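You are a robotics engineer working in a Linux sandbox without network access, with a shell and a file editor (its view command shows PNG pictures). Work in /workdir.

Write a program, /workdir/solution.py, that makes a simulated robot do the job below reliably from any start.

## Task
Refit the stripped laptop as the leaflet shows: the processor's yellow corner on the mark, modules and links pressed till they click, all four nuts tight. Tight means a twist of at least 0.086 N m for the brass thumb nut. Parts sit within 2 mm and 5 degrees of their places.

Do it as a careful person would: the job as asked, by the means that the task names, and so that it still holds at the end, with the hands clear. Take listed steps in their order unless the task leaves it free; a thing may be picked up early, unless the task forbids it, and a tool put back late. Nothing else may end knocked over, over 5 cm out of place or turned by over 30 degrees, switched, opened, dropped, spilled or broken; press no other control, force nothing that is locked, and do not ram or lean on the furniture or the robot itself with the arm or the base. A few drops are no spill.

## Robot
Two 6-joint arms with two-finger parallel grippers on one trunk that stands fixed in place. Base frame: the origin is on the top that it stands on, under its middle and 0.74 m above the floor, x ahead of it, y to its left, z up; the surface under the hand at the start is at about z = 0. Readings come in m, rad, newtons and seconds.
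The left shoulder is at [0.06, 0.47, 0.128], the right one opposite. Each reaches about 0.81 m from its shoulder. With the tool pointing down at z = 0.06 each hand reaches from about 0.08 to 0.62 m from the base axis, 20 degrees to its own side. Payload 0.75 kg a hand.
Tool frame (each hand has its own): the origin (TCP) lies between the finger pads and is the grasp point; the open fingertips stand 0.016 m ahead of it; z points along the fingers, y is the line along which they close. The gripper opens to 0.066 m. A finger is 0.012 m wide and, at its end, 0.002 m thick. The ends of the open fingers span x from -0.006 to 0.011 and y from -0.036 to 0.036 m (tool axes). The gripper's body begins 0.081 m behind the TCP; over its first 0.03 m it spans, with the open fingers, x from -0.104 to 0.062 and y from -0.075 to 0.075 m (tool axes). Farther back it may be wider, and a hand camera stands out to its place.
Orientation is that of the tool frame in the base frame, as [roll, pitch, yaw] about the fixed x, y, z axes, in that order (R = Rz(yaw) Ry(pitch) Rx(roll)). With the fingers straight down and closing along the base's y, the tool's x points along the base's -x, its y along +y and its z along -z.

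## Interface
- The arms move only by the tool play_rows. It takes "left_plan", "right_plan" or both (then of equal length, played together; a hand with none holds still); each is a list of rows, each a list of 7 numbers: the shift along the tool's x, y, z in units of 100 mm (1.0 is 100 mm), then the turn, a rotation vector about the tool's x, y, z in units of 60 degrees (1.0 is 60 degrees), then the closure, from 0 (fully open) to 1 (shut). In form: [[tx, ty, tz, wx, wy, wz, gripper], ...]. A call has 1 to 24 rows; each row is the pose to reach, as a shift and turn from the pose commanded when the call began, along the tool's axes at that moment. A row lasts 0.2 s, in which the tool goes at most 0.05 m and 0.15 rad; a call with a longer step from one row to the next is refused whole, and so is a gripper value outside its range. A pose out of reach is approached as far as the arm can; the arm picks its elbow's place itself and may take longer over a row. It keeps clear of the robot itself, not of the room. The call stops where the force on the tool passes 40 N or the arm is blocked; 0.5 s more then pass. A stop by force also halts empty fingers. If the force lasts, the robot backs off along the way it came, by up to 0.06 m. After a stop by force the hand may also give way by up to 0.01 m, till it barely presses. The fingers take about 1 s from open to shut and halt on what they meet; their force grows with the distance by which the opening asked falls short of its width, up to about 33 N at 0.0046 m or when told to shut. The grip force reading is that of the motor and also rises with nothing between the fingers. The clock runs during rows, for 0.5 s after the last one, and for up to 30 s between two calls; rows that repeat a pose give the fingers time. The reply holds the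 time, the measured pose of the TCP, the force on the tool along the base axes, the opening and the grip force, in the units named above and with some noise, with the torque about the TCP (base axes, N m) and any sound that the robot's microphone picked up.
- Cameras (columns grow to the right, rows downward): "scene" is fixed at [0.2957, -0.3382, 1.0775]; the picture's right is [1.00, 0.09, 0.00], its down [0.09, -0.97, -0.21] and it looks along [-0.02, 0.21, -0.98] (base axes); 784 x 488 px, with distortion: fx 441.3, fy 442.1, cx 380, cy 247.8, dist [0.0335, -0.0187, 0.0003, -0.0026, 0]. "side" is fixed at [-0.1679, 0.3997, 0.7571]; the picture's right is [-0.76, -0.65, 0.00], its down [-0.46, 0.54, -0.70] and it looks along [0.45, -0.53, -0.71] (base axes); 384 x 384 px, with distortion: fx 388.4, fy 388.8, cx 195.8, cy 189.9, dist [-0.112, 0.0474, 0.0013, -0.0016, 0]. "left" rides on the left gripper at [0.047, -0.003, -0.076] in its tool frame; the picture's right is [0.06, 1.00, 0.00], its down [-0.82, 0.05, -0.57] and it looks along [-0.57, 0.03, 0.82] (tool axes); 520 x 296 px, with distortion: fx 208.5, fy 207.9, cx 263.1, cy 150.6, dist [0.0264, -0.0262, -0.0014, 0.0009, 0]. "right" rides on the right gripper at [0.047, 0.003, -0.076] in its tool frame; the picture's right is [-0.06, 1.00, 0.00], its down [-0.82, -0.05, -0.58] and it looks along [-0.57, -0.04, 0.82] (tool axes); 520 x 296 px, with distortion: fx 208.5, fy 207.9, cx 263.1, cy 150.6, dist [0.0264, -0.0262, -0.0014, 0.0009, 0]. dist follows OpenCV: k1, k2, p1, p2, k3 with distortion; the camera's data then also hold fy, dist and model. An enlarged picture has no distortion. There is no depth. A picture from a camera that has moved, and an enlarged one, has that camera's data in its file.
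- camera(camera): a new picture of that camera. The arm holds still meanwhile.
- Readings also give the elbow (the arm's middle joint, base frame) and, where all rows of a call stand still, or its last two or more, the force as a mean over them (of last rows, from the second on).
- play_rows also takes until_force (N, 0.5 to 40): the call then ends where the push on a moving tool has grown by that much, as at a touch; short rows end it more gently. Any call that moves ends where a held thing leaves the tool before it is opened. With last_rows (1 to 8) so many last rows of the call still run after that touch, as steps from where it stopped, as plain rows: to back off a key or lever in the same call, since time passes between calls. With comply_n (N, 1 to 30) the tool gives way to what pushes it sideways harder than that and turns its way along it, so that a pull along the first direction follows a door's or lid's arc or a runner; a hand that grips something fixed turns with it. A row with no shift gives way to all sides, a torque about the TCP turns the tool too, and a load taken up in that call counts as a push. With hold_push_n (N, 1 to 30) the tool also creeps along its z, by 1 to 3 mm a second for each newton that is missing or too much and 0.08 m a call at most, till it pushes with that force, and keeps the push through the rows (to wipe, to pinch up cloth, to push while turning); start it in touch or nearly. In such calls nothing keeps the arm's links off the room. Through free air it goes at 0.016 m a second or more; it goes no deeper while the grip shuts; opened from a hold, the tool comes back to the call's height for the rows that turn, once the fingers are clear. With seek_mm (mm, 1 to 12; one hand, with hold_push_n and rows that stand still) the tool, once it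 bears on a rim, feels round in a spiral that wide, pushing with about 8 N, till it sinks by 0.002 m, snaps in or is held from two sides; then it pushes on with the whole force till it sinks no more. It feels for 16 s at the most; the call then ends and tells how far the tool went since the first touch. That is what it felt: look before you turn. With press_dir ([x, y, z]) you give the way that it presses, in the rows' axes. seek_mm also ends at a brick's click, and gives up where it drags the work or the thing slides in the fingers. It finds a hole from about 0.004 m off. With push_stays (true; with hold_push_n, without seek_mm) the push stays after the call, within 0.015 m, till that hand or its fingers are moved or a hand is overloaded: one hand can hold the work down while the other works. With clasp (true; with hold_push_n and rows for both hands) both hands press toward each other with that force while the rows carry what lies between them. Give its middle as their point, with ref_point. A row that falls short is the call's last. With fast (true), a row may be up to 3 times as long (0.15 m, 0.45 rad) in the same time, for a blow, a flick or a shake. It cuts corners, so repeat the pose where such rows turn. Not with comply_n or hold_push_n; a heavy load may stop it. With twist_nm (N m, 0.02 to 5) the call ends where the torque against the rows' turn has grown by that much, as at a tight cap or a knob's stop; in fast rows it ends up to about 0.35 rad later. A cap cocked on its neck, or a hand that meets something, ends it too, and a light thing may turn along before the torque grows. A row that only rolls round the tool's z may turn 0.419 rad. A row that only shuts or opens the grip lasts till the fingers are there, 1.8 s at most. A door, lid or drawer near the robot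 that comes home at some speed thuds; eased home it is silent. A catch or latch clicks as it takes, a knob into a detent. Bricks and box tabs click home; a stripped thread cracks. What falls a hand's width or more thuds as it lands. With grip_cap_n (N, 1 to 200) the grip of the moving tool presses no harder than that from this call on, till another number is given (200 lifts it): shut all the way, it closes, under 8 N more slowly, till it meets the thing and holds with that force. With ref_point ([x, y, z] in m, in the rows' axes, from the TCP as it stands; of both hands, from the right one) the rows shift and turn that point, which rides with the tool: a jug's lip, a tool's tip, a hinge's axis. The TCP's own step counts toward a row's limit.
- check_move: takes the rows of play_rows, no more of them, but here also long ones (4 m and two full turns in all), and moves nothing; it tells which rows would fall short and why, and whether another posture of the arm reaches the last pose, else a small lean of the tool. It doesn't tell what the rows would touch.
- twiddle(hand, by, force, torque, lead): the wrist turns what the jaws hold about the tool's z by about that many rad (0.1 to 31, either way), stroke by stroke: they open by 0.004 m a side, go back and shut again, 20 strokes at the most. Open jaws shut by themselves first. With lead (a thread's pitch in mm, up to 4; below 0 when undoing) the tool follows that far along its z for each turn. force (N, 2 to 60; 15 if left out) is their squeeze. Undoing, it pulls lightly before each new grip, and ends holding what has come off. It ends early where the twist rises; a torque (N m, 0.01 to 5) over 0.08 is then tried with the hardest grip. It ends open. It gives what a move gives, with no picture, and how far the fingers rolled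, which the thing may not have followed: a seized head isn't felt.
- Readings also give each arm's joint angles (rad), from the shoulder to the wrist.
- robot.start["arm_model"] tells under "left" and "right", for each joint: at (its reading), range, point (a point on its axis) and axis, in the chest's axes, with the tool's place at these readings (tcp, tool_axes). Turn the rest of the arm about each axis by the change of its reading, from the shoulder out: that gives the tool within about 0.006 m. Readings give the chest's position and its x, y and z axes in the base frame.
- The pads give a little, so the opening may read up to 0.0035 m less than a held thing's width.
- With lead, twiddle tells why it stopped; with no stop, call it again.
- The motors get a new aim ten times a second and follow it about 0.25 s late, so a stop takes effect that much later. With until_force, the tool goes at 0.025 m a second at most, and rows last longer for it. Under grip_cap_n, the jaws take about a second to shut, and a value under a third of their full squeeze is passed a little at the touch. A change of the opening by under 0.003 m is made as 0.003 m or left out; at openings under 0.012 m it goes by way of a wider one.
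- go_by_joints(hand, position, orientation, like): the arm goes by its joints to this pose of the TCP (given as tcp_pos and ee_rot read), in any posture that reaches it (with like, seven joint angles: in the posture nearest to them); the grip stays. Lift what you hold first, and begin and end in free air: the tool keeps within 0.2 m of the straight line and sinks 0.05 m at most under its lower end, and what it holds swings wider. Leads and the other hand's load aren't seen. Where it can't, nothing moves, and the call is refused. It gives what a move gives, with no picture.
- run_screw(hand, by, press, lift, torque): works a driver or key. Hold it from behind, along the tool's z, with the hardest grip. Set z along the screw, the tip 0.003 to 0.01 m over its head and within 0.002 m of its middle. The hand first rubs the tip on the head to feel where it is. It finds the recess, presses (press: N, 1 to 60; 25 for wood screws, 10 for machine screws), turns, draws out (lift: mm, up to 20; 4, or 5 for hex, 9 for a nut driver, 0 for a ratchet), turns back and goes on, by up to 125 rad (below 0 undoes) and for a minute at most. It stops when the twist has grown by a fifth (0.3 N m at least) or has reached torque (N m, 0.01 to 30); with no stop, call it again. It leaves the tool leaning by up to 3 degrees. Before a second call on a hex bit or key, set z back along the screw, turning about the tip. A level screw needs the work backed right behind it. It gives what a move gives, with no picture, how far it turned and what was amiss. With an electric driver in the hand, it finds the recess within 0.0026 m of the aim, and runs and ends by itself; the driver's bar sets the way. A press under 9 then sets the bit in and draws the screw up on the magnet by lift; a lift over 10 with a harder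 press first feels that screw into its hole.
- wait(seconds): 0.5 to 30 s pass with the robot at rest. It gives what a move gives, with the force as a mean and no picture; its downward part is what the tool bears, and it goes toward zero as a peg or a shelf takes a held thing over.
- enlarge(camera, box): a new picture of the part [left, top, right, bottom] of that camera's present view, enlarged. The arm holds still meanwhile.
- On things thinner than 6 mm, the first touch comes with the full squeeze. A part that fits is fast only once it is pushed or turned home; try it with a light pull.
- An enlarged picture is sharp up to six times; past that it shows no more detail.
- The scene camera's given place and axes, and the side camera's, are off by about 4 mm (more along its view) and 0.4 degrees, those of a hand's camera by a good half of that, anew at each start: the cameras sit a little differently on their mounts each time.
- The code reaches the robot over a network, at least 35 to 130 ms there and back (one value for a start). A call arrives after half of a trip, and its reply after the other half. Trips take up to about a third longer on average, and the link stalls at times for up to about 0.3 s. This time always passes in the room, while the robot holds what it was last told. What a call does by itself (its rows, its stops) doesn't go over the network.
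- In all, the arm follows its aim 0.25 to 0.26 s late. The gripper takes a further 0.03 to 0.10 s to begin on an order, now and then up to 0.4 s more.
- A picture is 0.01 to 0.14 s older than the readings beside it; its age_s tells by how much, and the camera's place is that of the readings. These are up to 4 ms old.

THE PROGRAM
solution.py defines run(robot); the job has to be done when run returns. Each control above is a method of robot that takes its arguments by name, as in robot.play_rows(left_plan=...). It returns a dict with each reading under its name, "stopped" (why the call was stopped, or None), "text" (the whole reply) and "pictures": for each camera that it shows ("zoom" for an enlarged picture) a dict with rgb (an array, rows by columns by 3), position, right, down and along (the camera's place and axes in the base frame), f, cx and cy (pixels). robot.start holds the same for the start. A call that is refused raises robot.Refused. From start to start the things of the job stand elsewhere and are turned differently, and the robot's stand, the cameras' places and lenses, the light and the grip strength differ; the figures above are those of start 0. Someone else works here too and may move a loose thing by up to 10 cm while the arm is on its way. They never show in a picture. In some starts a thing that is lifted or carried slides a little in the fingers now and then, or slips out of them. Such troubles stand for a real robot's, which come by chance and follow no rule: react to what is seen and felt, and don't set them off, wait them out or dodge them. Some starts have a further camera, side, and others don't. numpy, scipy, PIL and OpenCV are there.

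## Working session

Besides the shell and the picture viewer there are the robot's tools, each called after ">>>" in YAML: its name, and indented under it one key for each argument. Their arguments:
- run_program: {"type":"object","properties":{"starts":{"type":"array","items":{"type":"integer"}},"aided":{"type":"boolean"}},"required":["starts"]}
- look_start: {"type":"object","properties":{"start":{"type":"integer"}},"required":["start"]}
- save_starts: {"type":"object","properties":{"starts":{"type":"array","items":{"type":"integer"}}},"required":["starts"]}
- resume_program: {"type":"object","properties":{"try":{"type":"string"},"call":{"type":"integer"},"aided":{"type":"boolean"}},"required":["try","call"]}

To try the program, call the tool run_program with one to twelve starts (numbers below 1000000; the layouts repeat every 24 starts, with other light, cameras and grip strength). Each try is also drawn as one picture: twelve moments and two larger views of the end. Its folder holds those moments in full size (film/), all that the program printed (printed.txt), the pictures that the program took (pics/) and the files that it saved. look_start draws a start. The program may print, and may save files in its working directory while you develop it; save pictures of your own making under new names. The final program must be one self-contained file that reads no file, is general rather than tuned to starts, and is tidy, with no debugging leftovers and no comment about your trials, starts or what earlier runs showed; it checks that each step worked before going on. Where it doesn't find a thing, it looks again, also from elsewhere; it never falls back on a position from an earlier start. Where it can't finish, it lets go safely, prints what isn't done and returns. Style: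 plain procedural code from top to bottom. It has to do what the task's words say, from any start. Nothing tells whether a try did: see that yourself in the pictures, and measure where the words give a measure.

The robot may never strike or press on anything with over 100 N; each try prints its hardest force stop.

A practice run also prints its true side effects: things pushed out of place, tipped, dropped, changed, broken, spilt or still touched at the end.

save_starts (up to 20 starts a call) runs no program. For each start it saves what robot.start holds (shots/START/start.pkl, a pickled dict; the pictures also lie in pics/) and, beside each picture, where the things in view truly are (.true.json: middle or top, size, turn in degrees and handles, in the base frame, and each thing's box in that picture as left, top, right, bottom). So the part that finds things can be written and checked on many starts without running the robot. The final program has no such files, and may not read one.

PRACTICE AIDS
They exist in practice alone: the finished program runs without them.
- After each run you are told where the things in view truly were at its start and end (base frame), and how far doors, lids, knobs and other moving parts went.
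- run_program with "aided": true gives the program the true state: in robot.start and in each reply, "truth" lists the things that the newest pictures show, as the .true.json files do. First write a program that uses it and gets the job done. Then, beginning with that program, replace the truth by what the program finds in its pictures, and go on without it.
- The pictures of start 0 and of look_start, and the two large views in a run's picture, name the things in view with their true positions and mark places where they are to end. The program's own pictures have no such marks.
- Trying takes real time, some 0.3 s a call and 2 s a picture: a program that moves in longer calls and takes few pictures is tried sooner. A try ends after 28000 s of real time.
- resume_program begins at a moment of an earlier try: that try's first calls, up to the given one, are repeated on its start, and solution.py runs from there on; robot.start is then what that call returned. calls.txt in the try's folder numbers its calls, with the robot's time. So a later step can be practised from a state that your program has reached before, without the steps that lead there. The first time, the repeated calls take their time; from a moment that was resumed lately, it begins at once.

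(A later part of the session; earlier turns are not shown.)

```bash
cd /workdir && cat src/g_job.py; cat dev/dbg.py; cat dbg.sh mk.sh dev/lib.py dev/m.py
```

```text
# ------------------------------------------------------------------ taking and putting

def close_look(cell, arm, thing, margin):
    return look(cell, arm, corners(thing["kind"]["model"], thing["pose"], margin))


def spot(cell, thing, way):
    """Go over the thing and see just how it lies. Returns whether it is there."""
    arm = way["arm"]
    travel(cell, arm, raised(thing["pose"] @ way["hold"] @ pose([0, 0, -0.03]), 0.025))
    set_opening(cell, arm, WIDEST)
    view = close_look(cell, arm, thing, 0.025)
    found = [(kind, *recognise([view], kind, thing["pose"], 0.012))
             for kind in cell["kinds"].values() if kind["name"] == thing["kind"]["name"]]
    kind, place, score = max(found, key=lambda each: each[2])
    if score > LIKELY:
        thing.update(kind=kind, pose=place)
    return score > LIKELY


def grip(cell, arm, tool, width):
    """Come down to tool and shut the fingers. Returns whether they have met a thing of this width; else they open again."""
    opening = WIDEST * (1 - arm["closure"])
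    if steer(cell, arm, raised(tool, 2.5 * MM), 1.5 * MM):
        lower(cell, arm, tool, 0)
    if norm(miss(arm, tool)[:2]) > 3 * MM or miss(arm, tool)[2] > 1.5 * MM:
        return False
    set_opening(cell, arm, 0)
    if -4 * MM < arm["opening"] - width < 2 * MM:
        return True
    set_opening(cell, arm, opening)
    return False


def take(cell, thing, way):
    """Grip the thing and lift it. Returns whether the hand holds it."""
    arm = way["arm"]
    travel(cell, arm, raised(thing["pose"] @ way["hold"], 0.022))
    view = close_look(cell, arm, thing, 0.008)
    place, score = match([view], thing["kind"]["model"], thing["pose"], [0.002] * 3 + [0.01, 0.01, 0.03], 0.004)
    if score < 0.25:
        return False
    thing["pose"] = place
    set_opening(cell, arm, way["opening"])
    if grip(cell, arm, place @ way["hold"], way["width"]):
        arm.update(held=thing, hold=inverse(place) @ true_tool(arm), width=way["width"], origin=place)
        arm["hold"] = arm["hold"] @ pose([0, inverse(arm["hold"])[1, 3] - inverse(way["hold"])[1, 3], 0])
        cell["rests"].append((thing["kind"]["sole"], place))
        forget(cell, thing)
    move(cell, arm, raised(true_tool(arm), 0.03), pace=0.008)
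    return holding(arm)


def holding(arm):
    """Whether the fingers still have their thing between them."""
    if arm["held"] and arm["opening"] < 0.5 * arm["width"]:
        arm["held"] = None
    return arm["held"] is not None


def check_hold(cell, arm):
    """See where the hand is over the laptop, and how the thing sits in the fingers."""
    thing = arm["held"]
    model = thing["kind"]["model"]
    view = look(cell, arm)
    learn(arm, view, cell["bench"], cell["laptop"], [(model, true_tool(arm, view["q"]) @ inverse(arm["hold"]))])
    thing["pose"] = true_tool(arm) @ inverse(arm["hold"])
    view = close_look(cell, arm, thing, 0.008)
    tool = true_tool(arm, view["q"])
    guess = tool @ inverse(arm["hold"])
    place, score = match([view], model, guess, [1 * MM, 1 * MM, 0.4 * MM, 0.02, 0.02, 0.02], 0.003)
    if score < 0.5:
        slid = match([view], model, guess, [0.005] * 3 + [0.15] * 3, 0.01)
        place, score = slid if slid[1] > score + 0.1 else (place, score)
    if score > 0.25:
        arm["hold"] = inverse(place) @ tool


def land(cell, arm, tool, entry):
    """Come down from over tool till something bears the hand, past pins or guides that begin at the height entry."""
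    steer(cell, arm, raised(tool, entry + 3 * MM), 1.1 * MM)
    lower(cell, arm, tool, 0.012)


def put(cell, arm, goal, entry=0.0, slack=0.006, tries=5):
    """Set the held thing down at goal. Returns whether it came down to within slack; the hand still grips it."""
    for _ in range(tries):
        travel(cell, arm, raised(goal @ arm["hold"], entry + 0.016))
        if not holding(arm):
            return False
        check_hold(cell, arm)
        land(cell, arm, goal @ arm["hold"], entry)
        if not holding(arm) or miss(arm, goal @ arm["hold"])[2] < slack:
            return holding(arm)
    return False


def let_go(cell, arm):
    """Open the fingers where they are, as far as there is room, and rise. Returns the thing."""
    thing, arm["held"] = arm["held"], None
    thing["pose"] = true_tool(arm) @ inverse(arm["hold"])
    relax(cell, arm)
    set_opening(cell, arm, roomiest(cell, relief(cell), true_tool(arm), arm["width"], (12, 8, 5))[0])
    move(cell, arm, raised(true_tool(arm), 0.03), pace=0.008)
    return thing


def put_back(cell, arm):
    """Leave what the hand still holds where it was taken from."""
    if holding(arm):
        travel(cell, arm, raised(arm["origin"] @ arm["hold"], 0.016))
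        land(cell, arm, arm["origin"] @ arm["hold"], 0)
    if holding(arm):
        cell["loose"].append(let_go(cell, arm))


def inspect(cell, arm, thing, seat):
    """Measure where a thing that was just let go lies. Returns whether that is on its seat."""
    model = thing["kind"]["model"]
    set_opening(cell, arm, WIDEST)
    learn(arm, look(cell, arm), cell["bench"], cell["laptop"], [(model, thing["pose"])])
    view = close_look(cell, arm, thing, 0.01)
    found = [match([view], model, guess, [0.003] * 3 + [0.04] * 3, 0.004) for guess in (seat, thing["pose"])]
    thing["pose"], score = max(found, key=by_score)
    off = gap(seat, thing["pose"])
    return score > LIKELY and norm(off[:2]) < 1.7 * MM and off[2] < 2.6 * MM and norm(off[3:]) < 3.5 * DEG


# ------------------------------------------------------------------ pressing and screwing

STROKE, PITCH, NUT_GRIP = 2.75, 0.7 * MM, 35.3 * MM


def press(cell, arm, thing):
    """Press on a module or link with the shut fingertips till it clicks. Returns the arm that did it."""
    top = (0, 0, thing["kind"]["model"]["high"][2] / MM, 0, False, 0)
    ways = [(each, levelled(thing["pose"]) @ hold_for(top, flip, lean), 3 * lean ** 2 + 0.4 * (each is not arm))
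            for each in cell["arms"] for flip in np.arange(4) * np.pi / 2 for lean in LEANS]
    arm, tool, _ = min(ways, key=lambda way: way[2] + strain(cell, *way[:2]) + 0.1 * norm(gap(true_tool(way[0]), way[1])))
    set_opening(cell, arm, 0)
    travel(cell, arm, raised(tool, 0.016))
    learn(arm, look(cell, arm), cell["bench"], cell["laptop"], [(thing["kind"]["model"], thing["pose"])])
    land(cell, arm, tool, 0)
    for _ in range(9):
        if "snap" in cell["heard"] or arm["force"][2] > 32 or push(cell, arm, 4):
            break
    relax(cell, arm)
    move(cell, arm, raised(tool, 0.025), pace=0.008)
    return arm


def seat_part(cell, arm, seat):
    """Lay the held part on its seat, and press it home if it is one that clicks. Returns whether that is done."""
    thing, kind = arm["held"], arm["held"]["kind"]
    cell["heard"] = []
    put(cell, arm, seat, kind["entry"], (3.2 if kind["clicks"] else 2.2) * MM)
    if not holding(arm):
        return False
    done = inspect(cell, arm, let_go(cell, arm), seat)
    if kind["clicks"]:
        for _ in range(3):
            if done and "snap" not in cell["heard"]:
                arm = press(cell, arm, thing)
                done = inspect(cell, arm, thing, seat)
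        done = "snap" in cell["heard"]
    if done:
        add_to_bench(cell, thing, seat)
    else:
        cell["loose"].append(thing)
    return done


def screwed(seat, turn):
    """The motion of a nut that is turned down by this angle on the stud at seat."""
    return pose(seat[:3, 3] - [0, 0, PITCH * turn / (2 * np.pi)], [0, 0, -turn]) @ pose(-seat[:3, 3])


def wound_back(arm, seat, tool):
    """The tool's pose, turned about the stud so that the wrist is at the beginning of a stroke."""
    return pose(seat[:3, 3], [0, 0, STROKE + readings_for(arm, tool)[5]]) @ pose(-seat[:3, 3]) @ tool


def stroke(cell, arm, seat, **options):
    """Turn the held nut down its stud till the wrist is near its end. Returns why that was stopped, or None."""
    start, whole = true_tool(arm), max(STROKE - arm["q"][5], 0)
    turns = np.linspace(0, whole, int(whole / 0.135) + 2)[1:]
    return play(cell, arm, [readings_for(arm, screwed(seat, turn) @ start) + arm["lead"] for turn in turns], **options)


def withstands_pull(cell, arm):
    """Whether a light pull leaves the hand where it is; else it has risen by some millimetres."""
    start = true_tool(arm)
    for _ in range(16):
        if miss(arm, start)[2] > 4 * MM or push(cell, arm, -2.5):
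            break
        if arm["force"][2] < -6.5:
            return not relax(cell, arm)
    return False


def withstands_twist(cell, arm):
    """Whether the wrist's command can be wound ahead of the wrist till it twists harder than is asked for."""
    for _ in range(6):
        play(cell, arm, [arm["q"] + arm["lead"] + [0, 0, 0, 0, 0, 0.012]] * 3)
        if arm["lead"][5] > 0.024:
            return True
    return False


def thread_on(cell, arm, seat):
    """Set the held nut on its stud and give it a first turn. Returns whether the thread has taken."""
    for attempt in range(9):
        aside = about(2, 2.4 * attempt)[:3, 0] * 0.9 * MM * (attempt > 2)
        goal = pose(aside) @ wound_back(arm, seat, seat @ arm["hold"]) @ inverse(arm["hold"])
        if put(cell, arm, goal, tries=1):
            stroke(cell, arm, seat)
        if not holding(arm) or withstands_pull(cell, arm):
            return holding(arm)
    return False


def grip_anew(cell, arm, seat):
    """Let go of the nut, wind the wrist back over it and take it by its upper part. Returns whether it is held."""
    tool = pose([*seat[:2, 3], NUT_GRIP]) @ hold_for((0, 0, 0, 0, False, 0), 0, 0)
    tool = wound_back(arm, seat, tool)
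    relax(cell, arm)
    set_opening(cell, arm, arm["width"] + 8 * MM)
    for attempt in range(3):
        move(cell, arm, raised(true_tool(arm), 0.015), raised(tool, 0.016))
        if attempt:
            learn(arm, look(cell, arm), cell["bench"], cell["laptop"])
        if grip(cell, arm, tool, arm["width"]):
            return True
    return False


def tighten(cell, arm, seat):
    """Turn the nut down, stroke by stroke. Returns whether it then withstands the twist."""
    for _ in range(14):
        if not grip_anew(cell, arm, seat):
            return False
        while arm["q"][5] < STROKE - 0.4 and stroke(cell, arm, seat, twist_nm=0.08):
            relax(cell, arm)
            if withstands_twist(cell, arm):
                return True
    return False


def screw_on(cell, arm, seat):
    """Screw the held nut down on its stud. Returns whether it is tight, and None where it has not gone on at all."""
    thing = arm["held"]
    if not thread_on(cell, arm, seat):
        return put_back(cell, arm)
    tight = tighten(cell, arm, seat)
    seat = pose([*seat[:2, 3], NUT_FOOT * MM], seat[:3, :3])
    arm.update(held=thing, hold=inverse(seat) @ true_tool(arm))
    inspect(cell, arm, let_go(cell, arm), seat)
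    add_to_bench(cell, thing, seat)
    return tight


# ------------------------------------------------------------------ the job

ORDER = [("blue speaker", 0), ("red speaker", 0), ("fan", 0), ("fan", 1), ("port board", 0), ("processor", 0),
         ("heat sink", 0), ("nut", 0), ("nut", 1), ("radio card", 0), ("drive", 0), ("drive", 1), ("memory module", 0),
         ("memory module", 1), ("battery", 0), ("nut", 2), ("nut", 3), ("red link", 0), ("yellow link", 0)]


def fetch(cell, name, seat):
    """Find a part of this name and take it. Returns the way in which it is held, or None."""
    thing = search(cell, name, seat)
    way = thing and plan(cell, thing, seat)
    if way and not spot(cell, thing, way):
        forget(cell, thing)
        cell["mirages"].append(thing)
        return None
    way = way and plan(cell, thing, seat)
    return way if way and take(cell, thing, way) else None


def add_to_bench(cell, thing, seat):
    u, v, height = gap(cell["laptop"], seat)[:3] / MM
    cell["prisms"] += [(outline + [u, v], foot + height, top + height, colour) for outline, foot, top, colour in thing["kind"]["prisms"]]
    cell["bench"] = laptop_shape(cell["prisms"])
    cell["fitted"].append(thing)


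def fit_part(cell, name, number):
    """Bring a part of this name to its seat, by way of a new hold where one won't do. Returns whether that worked."""
    seat = cell["laptop"] @ pose(np.array(cell["kinds"][name]["seats"][number]) * MM)
    for _ in range(10):
        way = fetch(cell, name, seat)
        if way and not way["final"]:
            put(cell, way["arm"], way["goal"])
            if holding(way["arm"]):
                cell["loose"].append({"kind": cell["kinds"][name], "pose": levelled(let_go(cell, way["arm"])["pose"])})
        elif way and name == "nut":
            tight = screw_on(cell, way["arm"], seat)
            if tight is not None:
                return tight
        elif way and seat_part(cell, way["arm"], seat):
            return True
    return False


def get_ready(cell):
    """Find the laptop and the parts, and learn the arms' errors. Returns whether that worked."""
    for outward in (0.06, -0.17):
        for arm in cell["arms"]:
            park(cell, arm, outward)
        view = find_laptop(cell)
        if view:
            survey_table(cell, view)
            return all(calibrate(cell, arm) or calibrate(cell, arm) for arm in cell["arms"])
    return False


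def run(robot):
    cell = {"robot": robot, "arms": [new_arm(robot.start, hand) for hand in HANDS], "kinds": all_kinds(),
            "scene": as_view(robot.start["pictures"]["scene"]), "mat": shape(mat_prisms(), 50), "prisms": laptop_prisms(),
            "bench": laptop_shape(laptop_prisms()), "loose": [], "fitted": [], "mirages": [], "rests": [], "heard": []}
    to_do = list(ORDER)
    try:
        if get_ready(cell):
            while to_do and fit_part(cell, *to_do[0]):
                to_do.pop(0)
    except robot.Refused as refusal:
        print("The robot refused a call:", refusal)
    for arm in sorted(cell["arms"], key=lambda arm: not arm["busy"]):
        with suppress(robot.Refused):
            put_back(cell, arm)
            park(cell, arm)
    print("Not done: " + ", ".join(name for name, _ in to_do) if to_do else "All parts are fitted.")


# ================= development wrapper (never in the final file)
import time, pickle, os, traceback
from PIL import Image
np.set_printoptions(precision=1, suppress=True, linewidth=200)
_LOG = open("log.txt", "w"); _S = {"keys": set(), "n": 0, "t": 0.0, "truth": None, "depth": 0, "pic": 0, "cell": None}
_NAME = {'blue marked speaker':'blue speaker','red marked speaker':'red speaker','blower fan':'fan','purple port board':'port board','copper heat sink':'heat sink','solid state drive':'drive','flat battery':'battery','brass thumb nut':'nut'}
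def log(*a):
    print(f"{_S['n']:4d} {_S['t']:6.0f}", " " * _S["depth"], *a, file=_LOG, flush=True)
def _p(T):
    L = inverse(_S["cell"]["laptop"]) @ T if _S["cell"] and "laptop" in _S["cell"] else T
    return f"[{L[0,3]/MM:.1f} {L[1,3]/MM:.1f} {L[2,3]/MM:.1f} h{heading(L)/DEG:.1f} t{tilt_of(L)/DEG:.1f}]"
def _g(g):
    return f"{g[:3]/MM}{g[3:]/DEG}"
class _Proxy:
    def __init__(s, r): s.r = r; s.start = r.start; s.Refused = r.Refused; _S["keys"] |= set(r.start)
    def __getattr__(s, name):
        def call(**k):
            _S["n"] += 1
            rep = getattr(s.r, name)(**k)
            _S["t"] = rep.get("time", _S["t"]); _S["truth"] = rep.get("truth", _S["truth"]); _S["rep"] = rep
            odd = {key: v for key, v in rep.items() if key not in _S["keys"] and "mean" not in key and "joints allow" not in key and key not in ("truth", "stops so far", "every row is in reach")}
            if name == "twiddle": log("twiddle", k, rep["text"][:1500].replace("\n", " | "))
            elif rep.get("stopped") or (odd and name != "enlarge"): log("REPLY", name, rep.get("stopped"), str(odd)[:400])
            return rep
        return call
def _overlay(view, model, T, covers=()):
    im = view["rgb"].clip(0, 255).astype("u1").copy()
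    m = edge_matches(view, model, T, covers, 3)
    if m is not None:
        off, w, _ = edge_terms(m, T, 0.8)
        for p, ww, w0 in zip(m["spot"], w, m["weight"]):
            cv2.circle(im, tuple(int(x) for x in p * 16), 10, (0, 255, 0) if ww > 0.4 * w0 else (255, 0, 255), -1, cv2.LINE_AA, 4)
    return im
def _save(tag, view, model=None, T=None, covers=(), **extra):
    _S["pic"] += 1; f = f"d{_S['pic']:03d}_{tag}"
    if SAVE:
        Image.fromarray(_overlay(view, model, T, covers) if model else view["rgb"].clip(0, 255).astype("u1")).save(f + ".jpg", quality=90)
    if SAVE > 1:
        pickle.dump(dict(view={k: (v.clip(0, 255).astype("u1") if k == "rgb" else v) for k, v in view.items()}, T=T, **extra), open(f + ".pkl", "wb"))
    return f
def _wrap(name, after=None, before=None):
    if name not in globals(): return
    inner = globals()[name]
    def outer(*a, **k):
        pre = before(*a, **k) if before else None
        t0 = time.process_time(); _S["depth"] += 1; _S.setdefault("stack", []).append(name)
        try: r = inner(*a, **k)
        finally: _S["depth"] -= 1; _S["stack"].pop()
        if after:
            try: after(r, pre, time.process_time() - t0, *a, **k)
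            except Exception: log("dbg error", traceback.format_exc()[-300:])
        return r
    globals()[name] = outer
def _kind(model):
    return next((n for n, k in _S["cell"]["kinds"].items() if k["model"] is model), "other").replace(" ", "")
def _truth(name, T):
    best = None
    for t in (_S["truth"] or {}).get("things", []) if isinstance(_S["truth"], dict) else (_S["truth"] or []):
        if _NAME.get(t["name"], t["name"]) == name:
            d = np.array(t["centre"]) - T[:3, 3]
            if best is None or norm(d) < norm(best[0]): best = d, t
    return "" if best is None else f"truth {np.array(best[1]['centre'])/MM} z{best[1].get('foot_top_z')} yaw {best[1].get('yaw')} tilt {best[1].get('tilt')}"
def _a_match(r, pre, dt, views, model, guess, doubt, search, covers=(), prior=None):
    if not {"recognise", "sightings", "find_laptop"} & set(_S["stack"]):
        log("match", _kind(model), _p(r[0]), f"s{r[1]:.2f}", "d", _g(gap(guess, r[0])), _save(_kind(model), views[-1], model, r[0], covers, guess=guess))
def _a_rec(r, pre, dt, views, kind, guess, search, covers=()):
    if "sightings" not in _S["stack"]:
        log("recognise", _kind(kind["model"]), _p(r[0]), f"s{r[1]:.2f}", "d", _g(gap(guess, r[0])), _save("r" + _kind(kind["model"]), views[-1], kind["model"], r[0], covers, guess=guess))
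def _b_learn(arm, view, *a, **k): return true_tool(arm, view["q"]) @ TIP
def _a_learn(r, pre, dt, arm, view, model, place=None, covers=()):
    T = true_tool(arm, view["q"]) if place is None else place
    share = fit([view], model, T, [1e-6] * 6, 0, covers)[1]
    log("learn", arm["hand"], r, f"share {share:.2f}", "tip moved", _g(gap(pre, true_tool(arm, view["q"]) @ TIP)), _save("learn", view, model, T, covers, cov=[(_kind(m), t) for m, t in covers], nprisms=len(_S["cell"]["prisms"]), errors=arm["errors"], hand=arm["hand"]))
def _a_plan(r, pre, dt, cell, thing, seat):
    log("plan", thing["kind"]["name"], _p(thing["pose"]), r and f"{r['arm']['hand']} lean {r['lean']/DEG:.0f} cost {r['cost']:.1f} final {r['final']} open {r['opening']/MM:.0f} hold {r['hold'][:3,3]/MM} goal {_p(r['goal'])}", f"{dt:.0f}s")
def _tip(arm, target):
    return f"off {(true_tool(arm) @ TIP - target @ TIP)[:3, 3] / MM} rot {gap(target, true_tool(arm))[3:] / DEG} F {arm['force']}"
def _a_survey(r, pre, dt, cell, view, *a):
    log("survey", f"{dt:.0f}s", _save("survey", view))
    for t in cell["loose"][pre:]: log("   ", _kind(t["kind"]["model"]), _p(t["pose"]))
def _b_fit(cell, name, number):
    log("=====", name, number); _S["cell"] = cell
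    _dump(cell)
def _dump(cell):
    pickle.dump({k: v for k, v in cell.items() if k != "robot"}, open(f"cell{_S['n']}.pkl", "wb"))
def _load(robot, path):
    cell = pickle.load(open("/workdir/runs/" + path, "rb")); cell["robot"] = robot; _S["cell"] = cell
    _S["n"] = int(path.split("cell")[1][:-4]); fresh = all_kinds()
    for name, kind in cell["kinds"].items(): kind.update(fresh[name])
    return cell
def _a_fit(r, pre, dt, cell, name, number):
    t = cell["fitted"][-1] if r else None
    log("RESULT", name, number, r, t and _p(t["pose"]), t and _truth(name, t["pose"]))
def _b_park(cell, *a, **k): _S["cell"] = cell
_wrap("park", lambda r, p, dt, cell, arm, *a, **k: log("park", arm["hand"]), _b_park)
_wrap("match", _a_match); _wrap("recognise", _a_rec); _wrap("sightings"); _wrap("learn", _a_learn, _b_learn); _wrap("plan", _a_plan)
_wrap("find_laptop", lambda r, p, dt, cell: log("laptop", cell["laptop"][:3, 3] / MM, heading(cell["laptop"]) / DEG, f"{dt:.0f}s"))
_wrap("survey", _a_survey, lambda cell, *a: len(cell["loose"])); _wrap("fit_part", _a_fit, _b_fit)
_wrap("calibrate", lambda r, p, dt, cell, arm: log("calibrated", r, arm["errors"] * 1000))
def _b_target(cell, arm, target, *a, **k): _S["target"] = target; return _S["n"]
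_wrap("steer", lambda r, p, dt, cell, arm, target, *a, **k: log("steer", r, _S["n"] - p, _tip(arm, target)), _b_target)
_wrap("lower", lambda r, p, dt, cell, arm, target, *a, **k: log("lower", _S["n"] - p, _tip(arm, target)), _b_target)
_FINE = open("fine.txt", "w"); _PLAYS = []
def _a_play(r, pre, dt, cell, arm, aims, *a, **k):
    _PLAYS.append((_S["n"], _S["t"], arm["hand"], list(_S["stack"]), pre[0], pre[1], np.array(aims), arm["q"], arm["force"], r))
    if {"steer", "lower", "push"} & set(_S["stack"]):
        print(_S["n"], _S["stack"][-1], arm["hand"][0], len(aims), _tip(arm, _S["target"]), "dcmd", (aims[-1] - pre[0] - pre[1]) * 1000, "dq", (arm["q"] - pre[0]) * 1000, "lead", arm["lead"] * 1000, file=_FINE, flush=True)
_wrap("play", _a_play, lambda cell, arm, *a, **k: (arm["q"], arm["lead"]))
_wrap("push", lambda r, p, dt, cell, arm, force, *a, **k: log("push", force, r, _tip(arm, _S["target"]), cell["heard"]))
_wrap("travel", lambda r, p, dt, cell, arm, tool: log("travel", r, _tip(arm, tool)))
_wrap("set_opening", lambda r, p, dt, cell, arm, o, *a, **k: log("opening", f"{o/MM:.1f} -> {arm['opening']/MM:.1f} grip {_S['rep'].get(arm['hand'] + '_finger_force')}"))
for _n in ("spot", "take", "put", "inspect", "tighten", "thread_on", "withstands_pull", "withstands_twist", "grip_anew", "put_back"):
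    _wrap(_n, lambda r, p, dt, *a, _n=_n, **k: log(_n, "->", r))
def _st(cell, arm): return f"q6 {arm['q'][5]:.3f} twist {arm['twist']} tip {(inverse(cell['laptop']) @ true_tool(arm) @ TIP @ pose([2.4*MM,0,0]))[:3, 3] / MM} lead {arm['lead'] * 1000} F {arm['force']} {arm['opening']/MM:.1f}"
_wrap("stroke", lambda r, p, dt, cell, arm, seat, *a, **k: log("stroke", r and r[:90], _st(cell, arm), cell["heard"]))
_wrap("play", lambda r, p, dt, cell, arm, *t, **k: "withstands_twist" in _S["stack"] and log("twist", _st(cell, arm)))
_run = run
def run(robot):
    try: _run(_Proxy(robot))
    except BaseException:
        log(traceback.format_exc()); print("CRASH")
    finally: pickle.dump(_PLAYS, open("plays.pkl", "wb"))
    log("END")
START = int(os.getcwd().split("start")[-1].split("/")[0]) if "start" in os.getcwd() else -1
SAVE = 2
#!/bin/bash
# usage: dbg.sh 'python lines appended'
cat /workdir/src/[a-y]_*.py /workdir/dev/dbg.py > /workdir/solution.py; echo "$1" >> /workdir/solution.py; python -m py_compile /workdir/solution.py
#!/bin/bash
cat "$@" > /workdir/solution.py
import sys, glob, pickle, time
src = "".join(open(f).read() for f in sorted(glob.glob("/workdir/src/[a-y]_*.py")))
exec(compile(src, "src", "exec"))
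from PIL import Image, ImageDraw
np.set_printoptions(precision=1, suppress=True, linewidth=200)
def rundir(r):
    a = r.split(":"); return sorted(glob.glob(f"/workdir/runs/{int(a[0]):03d}_start{a[1] if len(a) > 1 else '*'}"))[0]
def ld(r, n):
    f = glob.glob(f"{rundir(r)}/d{int(n):03d}_*.pkl")[0]; d = pickle.load(open(f, "rb")); d["view"]["rgb"] = d["view"]["rgb"].astype(np.float32); d["file"] = f; return d
def cellof(r, n): return pickle.load(open(f"{rundir(r)}/cell{n}.pkl", "rb"))
def g(x): return f"{x[:3]/MM}{x[3:]/DEG}"
def overlay(view, model, T, covers=()):
    im = view["rgb"].clip(0, 255).astype("u1").copy()
    m = edge_matches(view, model, T, covers, 3)
    if m is not None:
        off, w, _ = edge_terms(m, T, 0.8)
        for p, ww, w0 in zip(m["spot"], w, m["weight"]):
            cv2.circle(im, tuple(int(x) for x in p * 16), 10, (0, 255, 0) if ww > 0.4 * w0 else (255, 0, 255), -1, cv2.LINE_AA, 4)
    return im
def mont(ims, n, w, out="/tmp/a.jpg"):
    ims = [np.array(Image.fromarray(np.asarray(i).clip(0,255).astype("u1")).resize((w, int(w * i.shape[0] / i.shape[1])), Image.LANCZOS)) for i in ims]
    h = max(i.shape[0] for i in ims); W = np.zeros((h * ((len(ims) + n - 1) // n), w * n, 3), "u1")
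    for k, i in enumerate(ims): W[k // n * h:k // n * h + i.shape[0], k % n * w:k % n * w + w] = i
    Image.fromarray(W).save(out, quality=92)
import sys,glob,numpy as np,cv2
from PIL import Image,ImageDraw
# m.py run ncol width n1 n2 ...
a=sys.argv[1].split(":");run=sorted(glob.glob(f"/workdir/runs/{int(a[0]):03d}_start{a[1] if len(a)>1 else chr(42)}"))[0];n=int(sys.argv[2]);w=int(sys.argv[3]);ims=[]
for k in sys.argv[4:]:
    f=glob.glob(f'{run}/d{int(k):03d}_*.jpg')[0];im=Image.open(f);im=im.resize((w,int(w*im.size[1]/im.size[0])),Image.LANCZOS);ImageDraw.Draw(im).text((3,3),f.split('/')[-1],fill=(255,255,0));ims.append(np.array(im))
h=max(i.shape[0] for i in ims);W=np.zeros((h*((len(ims)+n-1)//n),w*n,3),'u1')
for k,i in enumerate(ims): W[k//n*h:k//n*h+i.shape[0],k%n*w:k%n*w+w]=i
Image.fromarray(W).save('/tmp/a.jpg',quality=92)
```

View /workdir/start0/pics/000_scene.png

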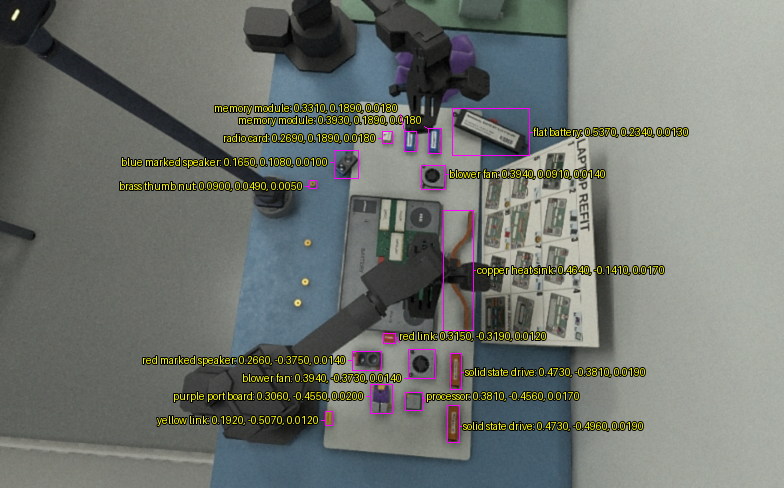

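```bash
cd /workdir && git --version 2>/dev/null; nproc; free -g; df -h /workdir | tail -1; du -sh runs
```

```text
2
               total        used        free      shared  buff/cache   available
Mem:               3           0           3           0           0           3
Swap:              0           0           0
/dev/vda        252G  5.1G   77G   7% /
2.4G	runs
```

>>> run_program:
  starts: [14,3,2,0]
  aided: true

```text
start 14: the program ran to its end; ended at 2336 s after 1778 calls; force stops 0; side effects: none; picture: runs/024_start14/film.png
truly, at the start (base frame, m): blower fan middle [0.352, 0.205, 0.014], turned -77.0 degrees; blue marked speaker middle [0.22, 0.239, 0.014], turned -63.0 degrees; blower fan middle [0.398, -0.259, 0.014], turned 100.0 degrees; red marked speaker middle [0.236, -0.256, 0.014], turned 9.0 degrees; processor middle [0.381, -0.356, 0.017], turned -90.0 degrees; copper heat sink middle [0.464, -0.041, 0.017], turned -90.0 degrees; purple port board middle [0.306, -0.355, 0.02], turned -90.0 degrees; flat battery middle [0.474, 0.259, 0.015], turned -90.0 degrees; memory module middle [0.393, 0.289, 0.018], turned -90.0 degrees; solid state drive middle [0.473, -0.281, 0.019], turned -90.0 degrees; memory module middle [0.331, 0.289, 0.018], turned -90.0 degrees; solid state drive middle [0.473, -0.396, 0.019], turned -90.0 degrees; radio card middle [0.269, 0.289, 0.018], turned -90.0 degrees; yellow link middle [0.54, -0.415, 0.004], turned 18.0 degrees; red link middle [0.239, -0.453, 0.012], turned -34.0 degrees; brass thumb nut middle [0.159, 0.063, 0.005], turned -5.0 degrees
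truly, at the end (base frame, m): blower fan middle [0.374, 0.079, 0.023], turned -90.0 degrees; blue marked speaker middle [0.235, 0.093, 0.023], turned -90.0 degrees; blower fan middle [0.373, -0.161, 0.023], turned -90.0 degrees; red marked speaker middle [0.233, -0.175, 0.023], turned -91.0 degrees; processor middle [0.368, -0.041, 0.025], turned -90.0 degrees; copper heat sink middle [0.379, -0.042, 0.026], turned -90.0 degrees; purple port board middle [0.315, -0.171, 0.022], turned -91.0 degrees; flat battery middle [0.242, -0.041, 0.023], turned -90.0 degrees; memory module middle [0.317, -0.081, 0.025], turned -90.0 degrees; solid state drive middle [0.322, 0.078, 0.027], turned -91.0 degrees; memory module middle [0.317, -0.001, 0.025], turned -91.0 degrees; solid state drive middle [0.284, 0.078, 0.027], turned -90.0 degrees; radio card middle [0.274, -0.161, 0.025], turned -88.0 degrees; yellow link middle [0.315, -0.137, 0.027], turned -90.0 degrees; red link middle [0.277, -0.041, 0.027], turned -91.0 degrees; brass thumb nut middle [0.352, -0.074, 0.034], turned -145.0 degrees
All parts are fitted.

start 3: the program ran to its end; ended at 2689 s after 1987 calls; force stops 0; side effects: none; picture: runs/024_start3/film.png
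truly, at the start (base frame, m): blower fan middle [0.394, 0.191, 0.014], turned -90.0 degrees; blue marked speaker middle [0.188, 0.22, 0.015], turned -31.0 degrees; blower fan middle [0.213, -0.38, 0.014], turned 158.0 degrees; red marked speaker middle [0.159, -0.256, 0.011], turned -82.0 degrees; processor middle [0.381, -0.356, 0.017], turned -90.0 degrees; copper heat sink middle [0.464, -0.041, 0.017], turned -90.0 degrees; purple port board middle [0.306, -0.355, 0.02], turned -90.0 degrees; flat battery middle [0.474, 0.259, 0.015], turned -90.0 degrees; memory module middle [0.393, 0.289, 0.018], turned -90.0 degrees; solid state drive middle [0.473, -0.281, 0.019], turned -90.0 degrees; memory module middle [0.331, 0.289, 0.018], turned -90.0 degrees; solid state drive middle [0.473, -0.396, 0.019], turned -90.0 degrees; radio card middle [0.269, 0.289, 0.018], turned -90.0 degrees; yellow link middle [0.384, -0.293, 0.012], turned -3.0 degrees; red link middle [0.5, -0.269, 0.012], turned 155.0 degrees; brass thumb nut middle [0.12, 0.176, 0.005], turned -94.0 degrees
truly, at the end (base frame, m): blower fan middle [0.371, 0.074, 0.023], turned -91.0 degrees; blue marked speaker middle [0.232, 0.09, 0.023], turned -91.0 degrees; blower fan middle [0.368, -0.165, 0.023], turned -91.0 degrees; red marked speaker middle [0.229, -0.177, 0.023], turned -91.0 degrees; processor middle [0.365, -0.045, 0.025], turned -91.0 degrees; copper heat sink middle [0.376, -0.046, 0.026], turned -91.0 degrees; purple port board middle [0.31, -0.174, 0.022], turned -92.0 degrees; flat battery middle [0.238, -0.044, 0.023], turned -91.0 degrees; memory module middle [0.313, -0.085, 0.025], turned -91.0 degrees; solid state drive middle [0.319, 0.074, 0.027], turned -91.0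 degrees; memory module middle [0.314, -0.005, 0.025], turned -91.0 degrees; solid state drive middle [0.281, 0.075, 0.027], turned -91.0 degrees; radio card middle [0.27, -0.164, 0.025], turned -91.0 degrees; yellow link middle [0.311, -0.141, 0.027], turned -91.0 degrees; red link middle [0.273, -0.044, 0.027], turned -91.0 degrees; brass thumb nut middle [0.349, -0.012, 0.034], turned 135.0 degrees
All parts are fitted.

start 2: the program ran to its end; ended at 866 s after 634 calls; force stops 0; side effects: none; picture: runs/024_start2/film.png
truly, at the start (base frame, m): blower fan middle [0.394, 0.191, 0.014], turned -90.0 degrees; blue marked speaker middle [0.164, 0.263, 0.011], turned 89.0 degrees; blower fan middle [0.394, -0.273, 0.014], turned -90.0 degrees; red marked speaker middle [0.189, -0.253, 0.014], turned 88.0 degrees; processor middle [0.381, -0.356, 0.017], turned -90.0 degrees; copper heat sink middle [0.464, -0.041, 0.017], turned -90.0 degrees; purple port board middle [0.306, -0.355, 0.02], turned -90.0 degrees; flat battery middle [0.474, 0.259, 0.015], turned -90.0 degrees; memory module middle [0.393, 0.289, 0.018], turned -90.0 degrees; solid state drive middle [0.473, -0.281, 0.019], turned -90.0 degrees; memory module middle [0.331, 0.289, 0.018], turned -90.0 degrees; solid state drive middle [0.472, -0.396, 0.019], turned -91.0 degrees; radio card middle [0.269, 0.289, 0.018], turned -90.0 degrees; yellow link middle [0.497, -0.418, 0.012], turned 68.0 degrees; red link middle [0.223, -0.446, 0.012], turned 151.0 degrees; brass thumb nut middle [0.177, 0.212, 0.007], turned -92.0 degrees
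truly, at the end (base frame, m): blower fan middle [0.373, 0.078, 0.023], turned -90.0 degrees; blue marked speaker middle [0.233, 0.092, 0.023], turned -91.0 degrees; blower fan middle [0.372, -0.161, 0.023], turned -90.0 degrees; red marked speaker middle [0.233, -0.175, 0.023], turned -90.0 degrees; processor middle [0.367, -0.042, 0.025], turned -90.0 degrees; copper heat sink middle [0.379, -0.042, 0.027], turned -90.0 degrees; purple port board middle [0.315, -0.17, 0.022], turned -90.0 degrees; flat battery middle [0.474, 0.259, 0.015], turned -90.0 degrees; memory module middle [0.393, 0.289, 0.018], turned -90.0 degrees; solid state drive middle [0.473, -0.281, 0.019], turned -90.0 degrees; memory module middle [0.331, 0.289, 0.018], turned -90.0 degrees; solid state drive middle [0.472, -0.396, 0.019], turned -91.0 degrees; radio card middle [0.269, 0.289, 0.018], turned -90.0 degrees; yellow link middle [0.497, -0.418, 0.012], turned 68.0 degrees; red link middle [0.223, -0.446, 0.012], turned 151.0 degrees; brass thumb nut middle [0.177, 0.212, 0.007], turned -92.0 degrees
Not done: nut, radio card, drive, drive, memory module, memory module, battery, nut, nut, red link, yellow link

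start 0: the program ran to its end; ended at 921 s after 1021 calls; force stops 0; side effects: none; picture: runs/024_start0/film.png
truly, at the start (base frame, m): blower fan middle [0.394, 0.091, 0.014], turned -90.0 degrees; blue marked speaker middle [0.165, 0.108, 0.01], turned 143.0 degrees; blower fan middle [0.394, -0.373, 0.014], turned -90.0 degrees; red marked speaker middle [0.266, -0.375, 0.014], turned 93.0 degrees; processor middle [0.381, -0.456, 0.017], turned -90.0 degrees; copper heat sink middle [0.464, -0.141, 0.017], turned -90.0 degrees; purple port board middle [0.306, -0.455, 0.02], turned -90.0 degrees; flat battery middle [0.537, 0.234, 0.013], turned -19.0 degrees; memory module middle [0.393, 0.189, 0.018], turned -90.0 degrees; solid state drive middle [0.473, -0.381, 0.019], turned -90.0 degrees; memory module middle [0.331, 0.189, 0.018], turned -90.0 degrees; solid state drive middle [0.473, -0.496, 0.019], turned -90.0 degrees; radio card middle [0.269, 0.189, 0.018], turned -90.0 degrees; yellow link middle [0.192, -0.507, 0.012], turned -85.0 degrees; red link middle [0.315, -0.319, 0.012], turned -92.0 degrees; brass thumb nut middle [0.09, 0.049, 0.005], turned 67.0 degrees
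truly, at the end (base frame, m): blower fan middle [0.372, -0.02, 0.023], turned -90.0 degrees; blue marked speaker middle [0.233, -0.008, 0.023], turned -90.0 degrees; blower fan middle [0.373, -0.261, 0.023], turned -90.0 degrees; red marked speaker middle [0.234, -0.275, 0.023], turned -90.0 degrees; processor middle [0.381, -0.456, 0.017], turned -90.0 degrees; copper heat sink middle [0.464, -0.141, 0.017], turned -90.0 degrees; purple port board middle [0.317, -0.272, 0.029], turned -89.0 degrees; flat battery middle [0.538, 0.234, 0.013], turned -19.0 degrees; memory module middle [0.393, 0.189, 0.018], turned -90.0 degrees; solid state drive middle [0.473, -0.381, 0.019], turned -90.0 degrees; memory module middle [0.331, 0.189, 0.018], turned -90.0 degrees; solid state drive middle [0.473, -0.496, 0.019], turned -90.0 degrees; radio card middle [0.269, 0.189, 0.018], turned -90.0 degrees; yellow link middle [0.192, -0.507, 0.012], turned -85.0 degrees; red link middle [0.315, -0.319, 0.012], turned -92.0 degrees; brass thumb nut middle [0.09, 0.049, 0.005], turned 67.0 degrees
Not done: port board, processor, heat sink, nut, nut, radio card, drive, drive, memory module, memory module, battery, nut, nut, red link, yellow link
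```

View /workdir/runs/024_start14/film.png

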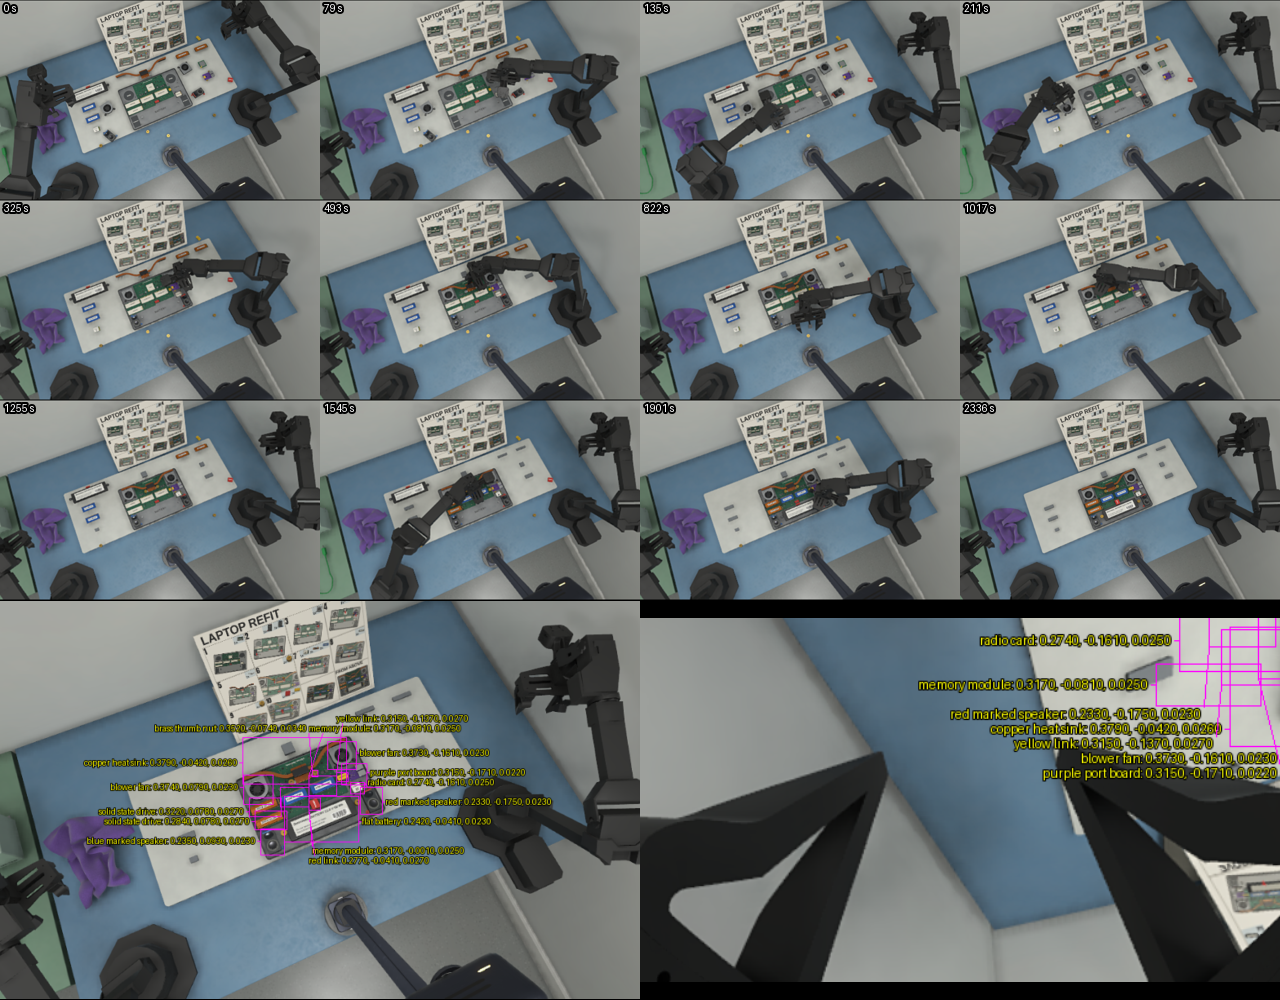

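```bash
cd /workdir && grep -v -E "opening|travel|learn|match" runs/024_start14/log.txt | awk '/===== nut 0/,/===== nut 1/' | cut -c1-230
```

```text
 460    498  ===== nut 0
 461    498   plan nut [-103.6 -147.4 12.3 h95.7 t0.1] left lean 20 cost 2.9 final False open 31 hold [ 3.7  1.  19. ] goal [35.0 -70.0 17.0 h140.0 t0.0] 8s
 463    512     park right
 467    518    recognise nut [-103.7 -145.4 3.2 h97.7 t0.0] s0.78 d [ 2.1 -0.1 -9.1][-0.  -0.1  2. ] d105_rnut
 467    518    recognise topplednut [-103.4 -147.9 4.3 h95.9 t0.0] s0.13 d [-0.5 -0.2 -7.9][-0.  -0.1  0.2] d106_rtopplednut
 467    518   spot -> True
 468    518   plan nut [-103.7 -145.4 3.2 h97.7 t0.0] left lean 10 cost 2.9 final False open 31 hold [ 3.   0.8 19.2] goal [0.0 -70.0 17.0 h120.0 t0.0] 9s
 479    537    steer True 8 off [-0.6  1.4 -1.8] rot [-0.4  0.  -0. ] F [-0.5  2.2  1.6]
 479    537    lower 0 off [-0.6  1.4  0.7] rot [-0.4  0.  -0. ] F [-0.5  2.2  1.6]
 481    541   take -> True
 490    548    steer True 5 off [-0.2  1.1  0.8] rot [-0.4 -0.1  0.1] F [-2.2  4.6  0.6]
 493    551    lower 3 off [ 1.2 -1.8  1. ] rot [ 0.2 -0.  -0. ] F [-1.   4.2  6.6]
 493    551   put -> True
 497    555    REPLY check_move None {'right hand would fall short': 'row 5, 6, 7, 8, 9, 10 (row 5: the arm would meet the other arm; short by 0.059 m and 0.0 rad; no clear posture reaches the last pose from here; it does with the
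 497    555   plan nut [1.8 -68.8 18.0 h120.1 t0.0] right lean 0 cost 0.2 final True open 31 hold [ 1.7 -1.7 19. ] goal [33.0 46.0 36.6 h60.0 t0.0] 1s
 499    562     park left
 503    568    recognise nut [2.0 -68.8 17.7 h121.1 t0.0] s0.74 d [-0.1 -0.2 -0.3][-0.  -0.   1.1] d110_rnut
 503    568    recognise topplednut [3.4 -71.1 18.5 h121.7 t0.0] s0.33 d [-2.8 -0.3  0.5][-0.  -0.   1.7] d111_rtopplednut
 503    568   spot -> True
 504    568   plan nut [2.0 -68.8 17.7 h121.1 t0.0] right lean 0 cost 0.0 final True open 31 hold [ 1.7 -1.7 19. ] goal [33.0 46.0 36.6 h60.0 t0.0] 1s
 515    579    steer True 8 off [ 0.3 -0.7  0.5] rot [-0.3  0.1 -0. ] F [0.8 0.1 2.3]
 516    580    lower 1 off [ 0.6 -2.4 -2.1] rot [ 0.3 -0.2 -0. ] F [-0.7 -2.9 -0.1]
 518    584   take -> True
 528    598     steer True 5 off [-0.2 -0.3  0.1] rot [-0.   0.1  0. ] F [0.3 1.  1.9]
 531    601     lower 3 off [-0.8 -1.6 -3.3] rot [-0.3 -0.5 -0.3] F [-2.2 -3.5  6. ]
 531    601    put -> True
 533    610    stroke None q6 2.744 twist 0.01 tip [36.2 45.9 32.9] lead [  1.9  -2.1  -1.5   4.  -13.1   6.8] F [-3.5 -5.7 14.2] 13.0 []
 534    611     push -2.5 None off [ 2.4 -3.6 -4.3] rot [ -0.7  -0.7 -45.5] F [-5.6 -8.   4.2] []
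 535    612     push -2.5 None off [ 2.5 -3.5 -4.3] rot [ -0.7  -0.7 -45.5] F [-2.9 -4.4  3.4] []
 536    613     push -2.5 None off [ 2.5 -3.5 -4.3] rot [ -0.7  -0.7 -45.5] F [-4.5 -5.4 -0.6] []
 537    614     push -2.5 None off [ 2.5 -3.5 -4.3] rot [ -0.7  -0.6 -45.4] F [-5.5 -7.4 -4. ] []
 538    616     push -2.5 None off [ 2.5 -3.5 -4.3] rot [ -0.7  -0.7 -45.5] F [-3.5 -5.7 -3.8] []
 539    616     push -2.5 None off [ 2.5 -3.4 -4.3] rot [ -0.8  -0.6 -45.3] F [-2.4 -4.8 -6.6] []
 540    618    withstands_pull -> True
 540    618   thread_on -> True
 550    636     steer True 6 off [-1.  -0.2 -1.6] rot [ 0.  -0.1 -0. ] F [-0.7  0.   0.6]
 551    637     lower 1 off [-1.  -0.4  0.4] rot [ 0.  -0.3 -0.1] F [-0.5 -1.3  1.5]
 552    639    grip_anew -> True
 554    650    stroke None q6 2.744 twist 0.07 tip [34.1 46.2 34.1] lead [ 2.3 -7.  -2.6  3.2 -6.9  6.9] F [-2.9 -4.4  5.5] 13.0 []
 566    669     steer True 8 off [0.4 0.1 0.1] rot [-0.1  0.   0.2] F [-0.2 -0.3  1.9]
 567    670     lower 1 off [-0.2 -0.4  0. ] rot [-0.1  0.   0.1] F [0.9 1.3 1.8]
 568    672    grip_anew -> True
 570    682    stroke None q6 2.739 twist -0.01 tip [33.4 46.2 34. ] lead [  1.1 -10.1   6.7   6.1 -13.5   3.1] F [ 0.1 -0.2 10.5] 13.0 []
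 579    699     steer True 5 off [0.1 0.3 0.3] rot [-0.1  0.1  0.2] F [1.2 0.1 1.6]
 580    699     lower 1 off [0.3 0.5 0.2] rot [-0.1  0.1  0.2] F [-0.8  1.2  1.9]
 581    701    grip_anew -> True
 583    711    stroke None q6 2.734 twist 0.03 tip [32.8 46.4 34.3] lead [ 3.1 -7.2  4.7  2.5 -7.4  5.3] F [1.6 1.  9.7] 13.0 []
 593    730     steer True 6 off [-0.4 -1.  -0.8] rot [-0.1 -0.2  0.1] F [ 0.2 -1.1  1.9]
 594    730     lower 1 off [ 0.  -0.5  0.4] rot [0. 0. 0.] F [0.2 1.  2.6]
 595    732    grip_anew -> True
 597    742    stroke None q6 2.742 twist 0.01 tip [33.1 46.6 34.2] lead [ -0.3 -10.2   4.3   3.8 -10.    3.2] F [ 0.5  1.4 10.7] 13.0 []
 606    759     steer True 5 off [-0.4  0.6  0. ] rot [ 0.   0.1 -0.1] F [1.2 1.4 2.3]
 607    760     lower 1 off [0.7 0.1 0. ] rot [0. 0. 0.] F [-0.3  1.   2. ]
 608    761    grip_anew -> True
 610    772    stroke None q6 2.739 twist 0.05 tip [32.3 46.6 34.1] lead [ 0.6 -7.5  3.6  1.7 -5.6  6.3] F [0.3 0.5 9.9] 13.0 []
 620    790     steer True 6 off [ 0.6 -0.9  0.5] rot [ 0.2 -0.4  0.2] F [0.8 0.7 1.7]
 621    791     lower 1 off [-0.2 -1.   0.5] rot [-0.1 -0.3  0.2] F [0.6 1.  1.1]
 622    792    grip_anew -> True
 624    804       REPLY play_rows stopped in row 16 (right hand): the torque grew by the amount asked; the commanded pose is now the measured one {'stopped in row 16 (right hand)': 'the torque grew by the amount asked; the command
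 624    804    stroke stopped in row 16 (right hand): the torque grew by the amount asked; the commanded pose is q6 2.402 twist -0.09 tip [33.6 46.6 34.3] lead [0. 0. 0. 0. 0. 0.] F [-0.1  1.3 -1.5] 13.0 []
 626    806     twist q6 2.393 twist 0.05 tip [33.6 46.7 34.3] lead [  0.1 -21.4  -7.9   0.1   0.7  21.1] F [ 2.8  3.5 -8.3] 13.0
 627    807     twist q6 2.397 twist 0.02 tip [33.7 46.7 34.3] lead [  0.9 -22.   -7.   -1.5  -1.   29.4] F [ 2.5  2.8 -8.6] 13.0
 627    807    withstands_twist -> True
 627    807   tighten -> True
 633    813   inspect -> True
 633    813  RESULT nut 0 True [32.6 45.7 29.6 h0.0 t0.1] truth [351. -74.  34.] z[0.029, 0.038] yaw -145.0 tilt 0
 633    813  ===== nut 1
```

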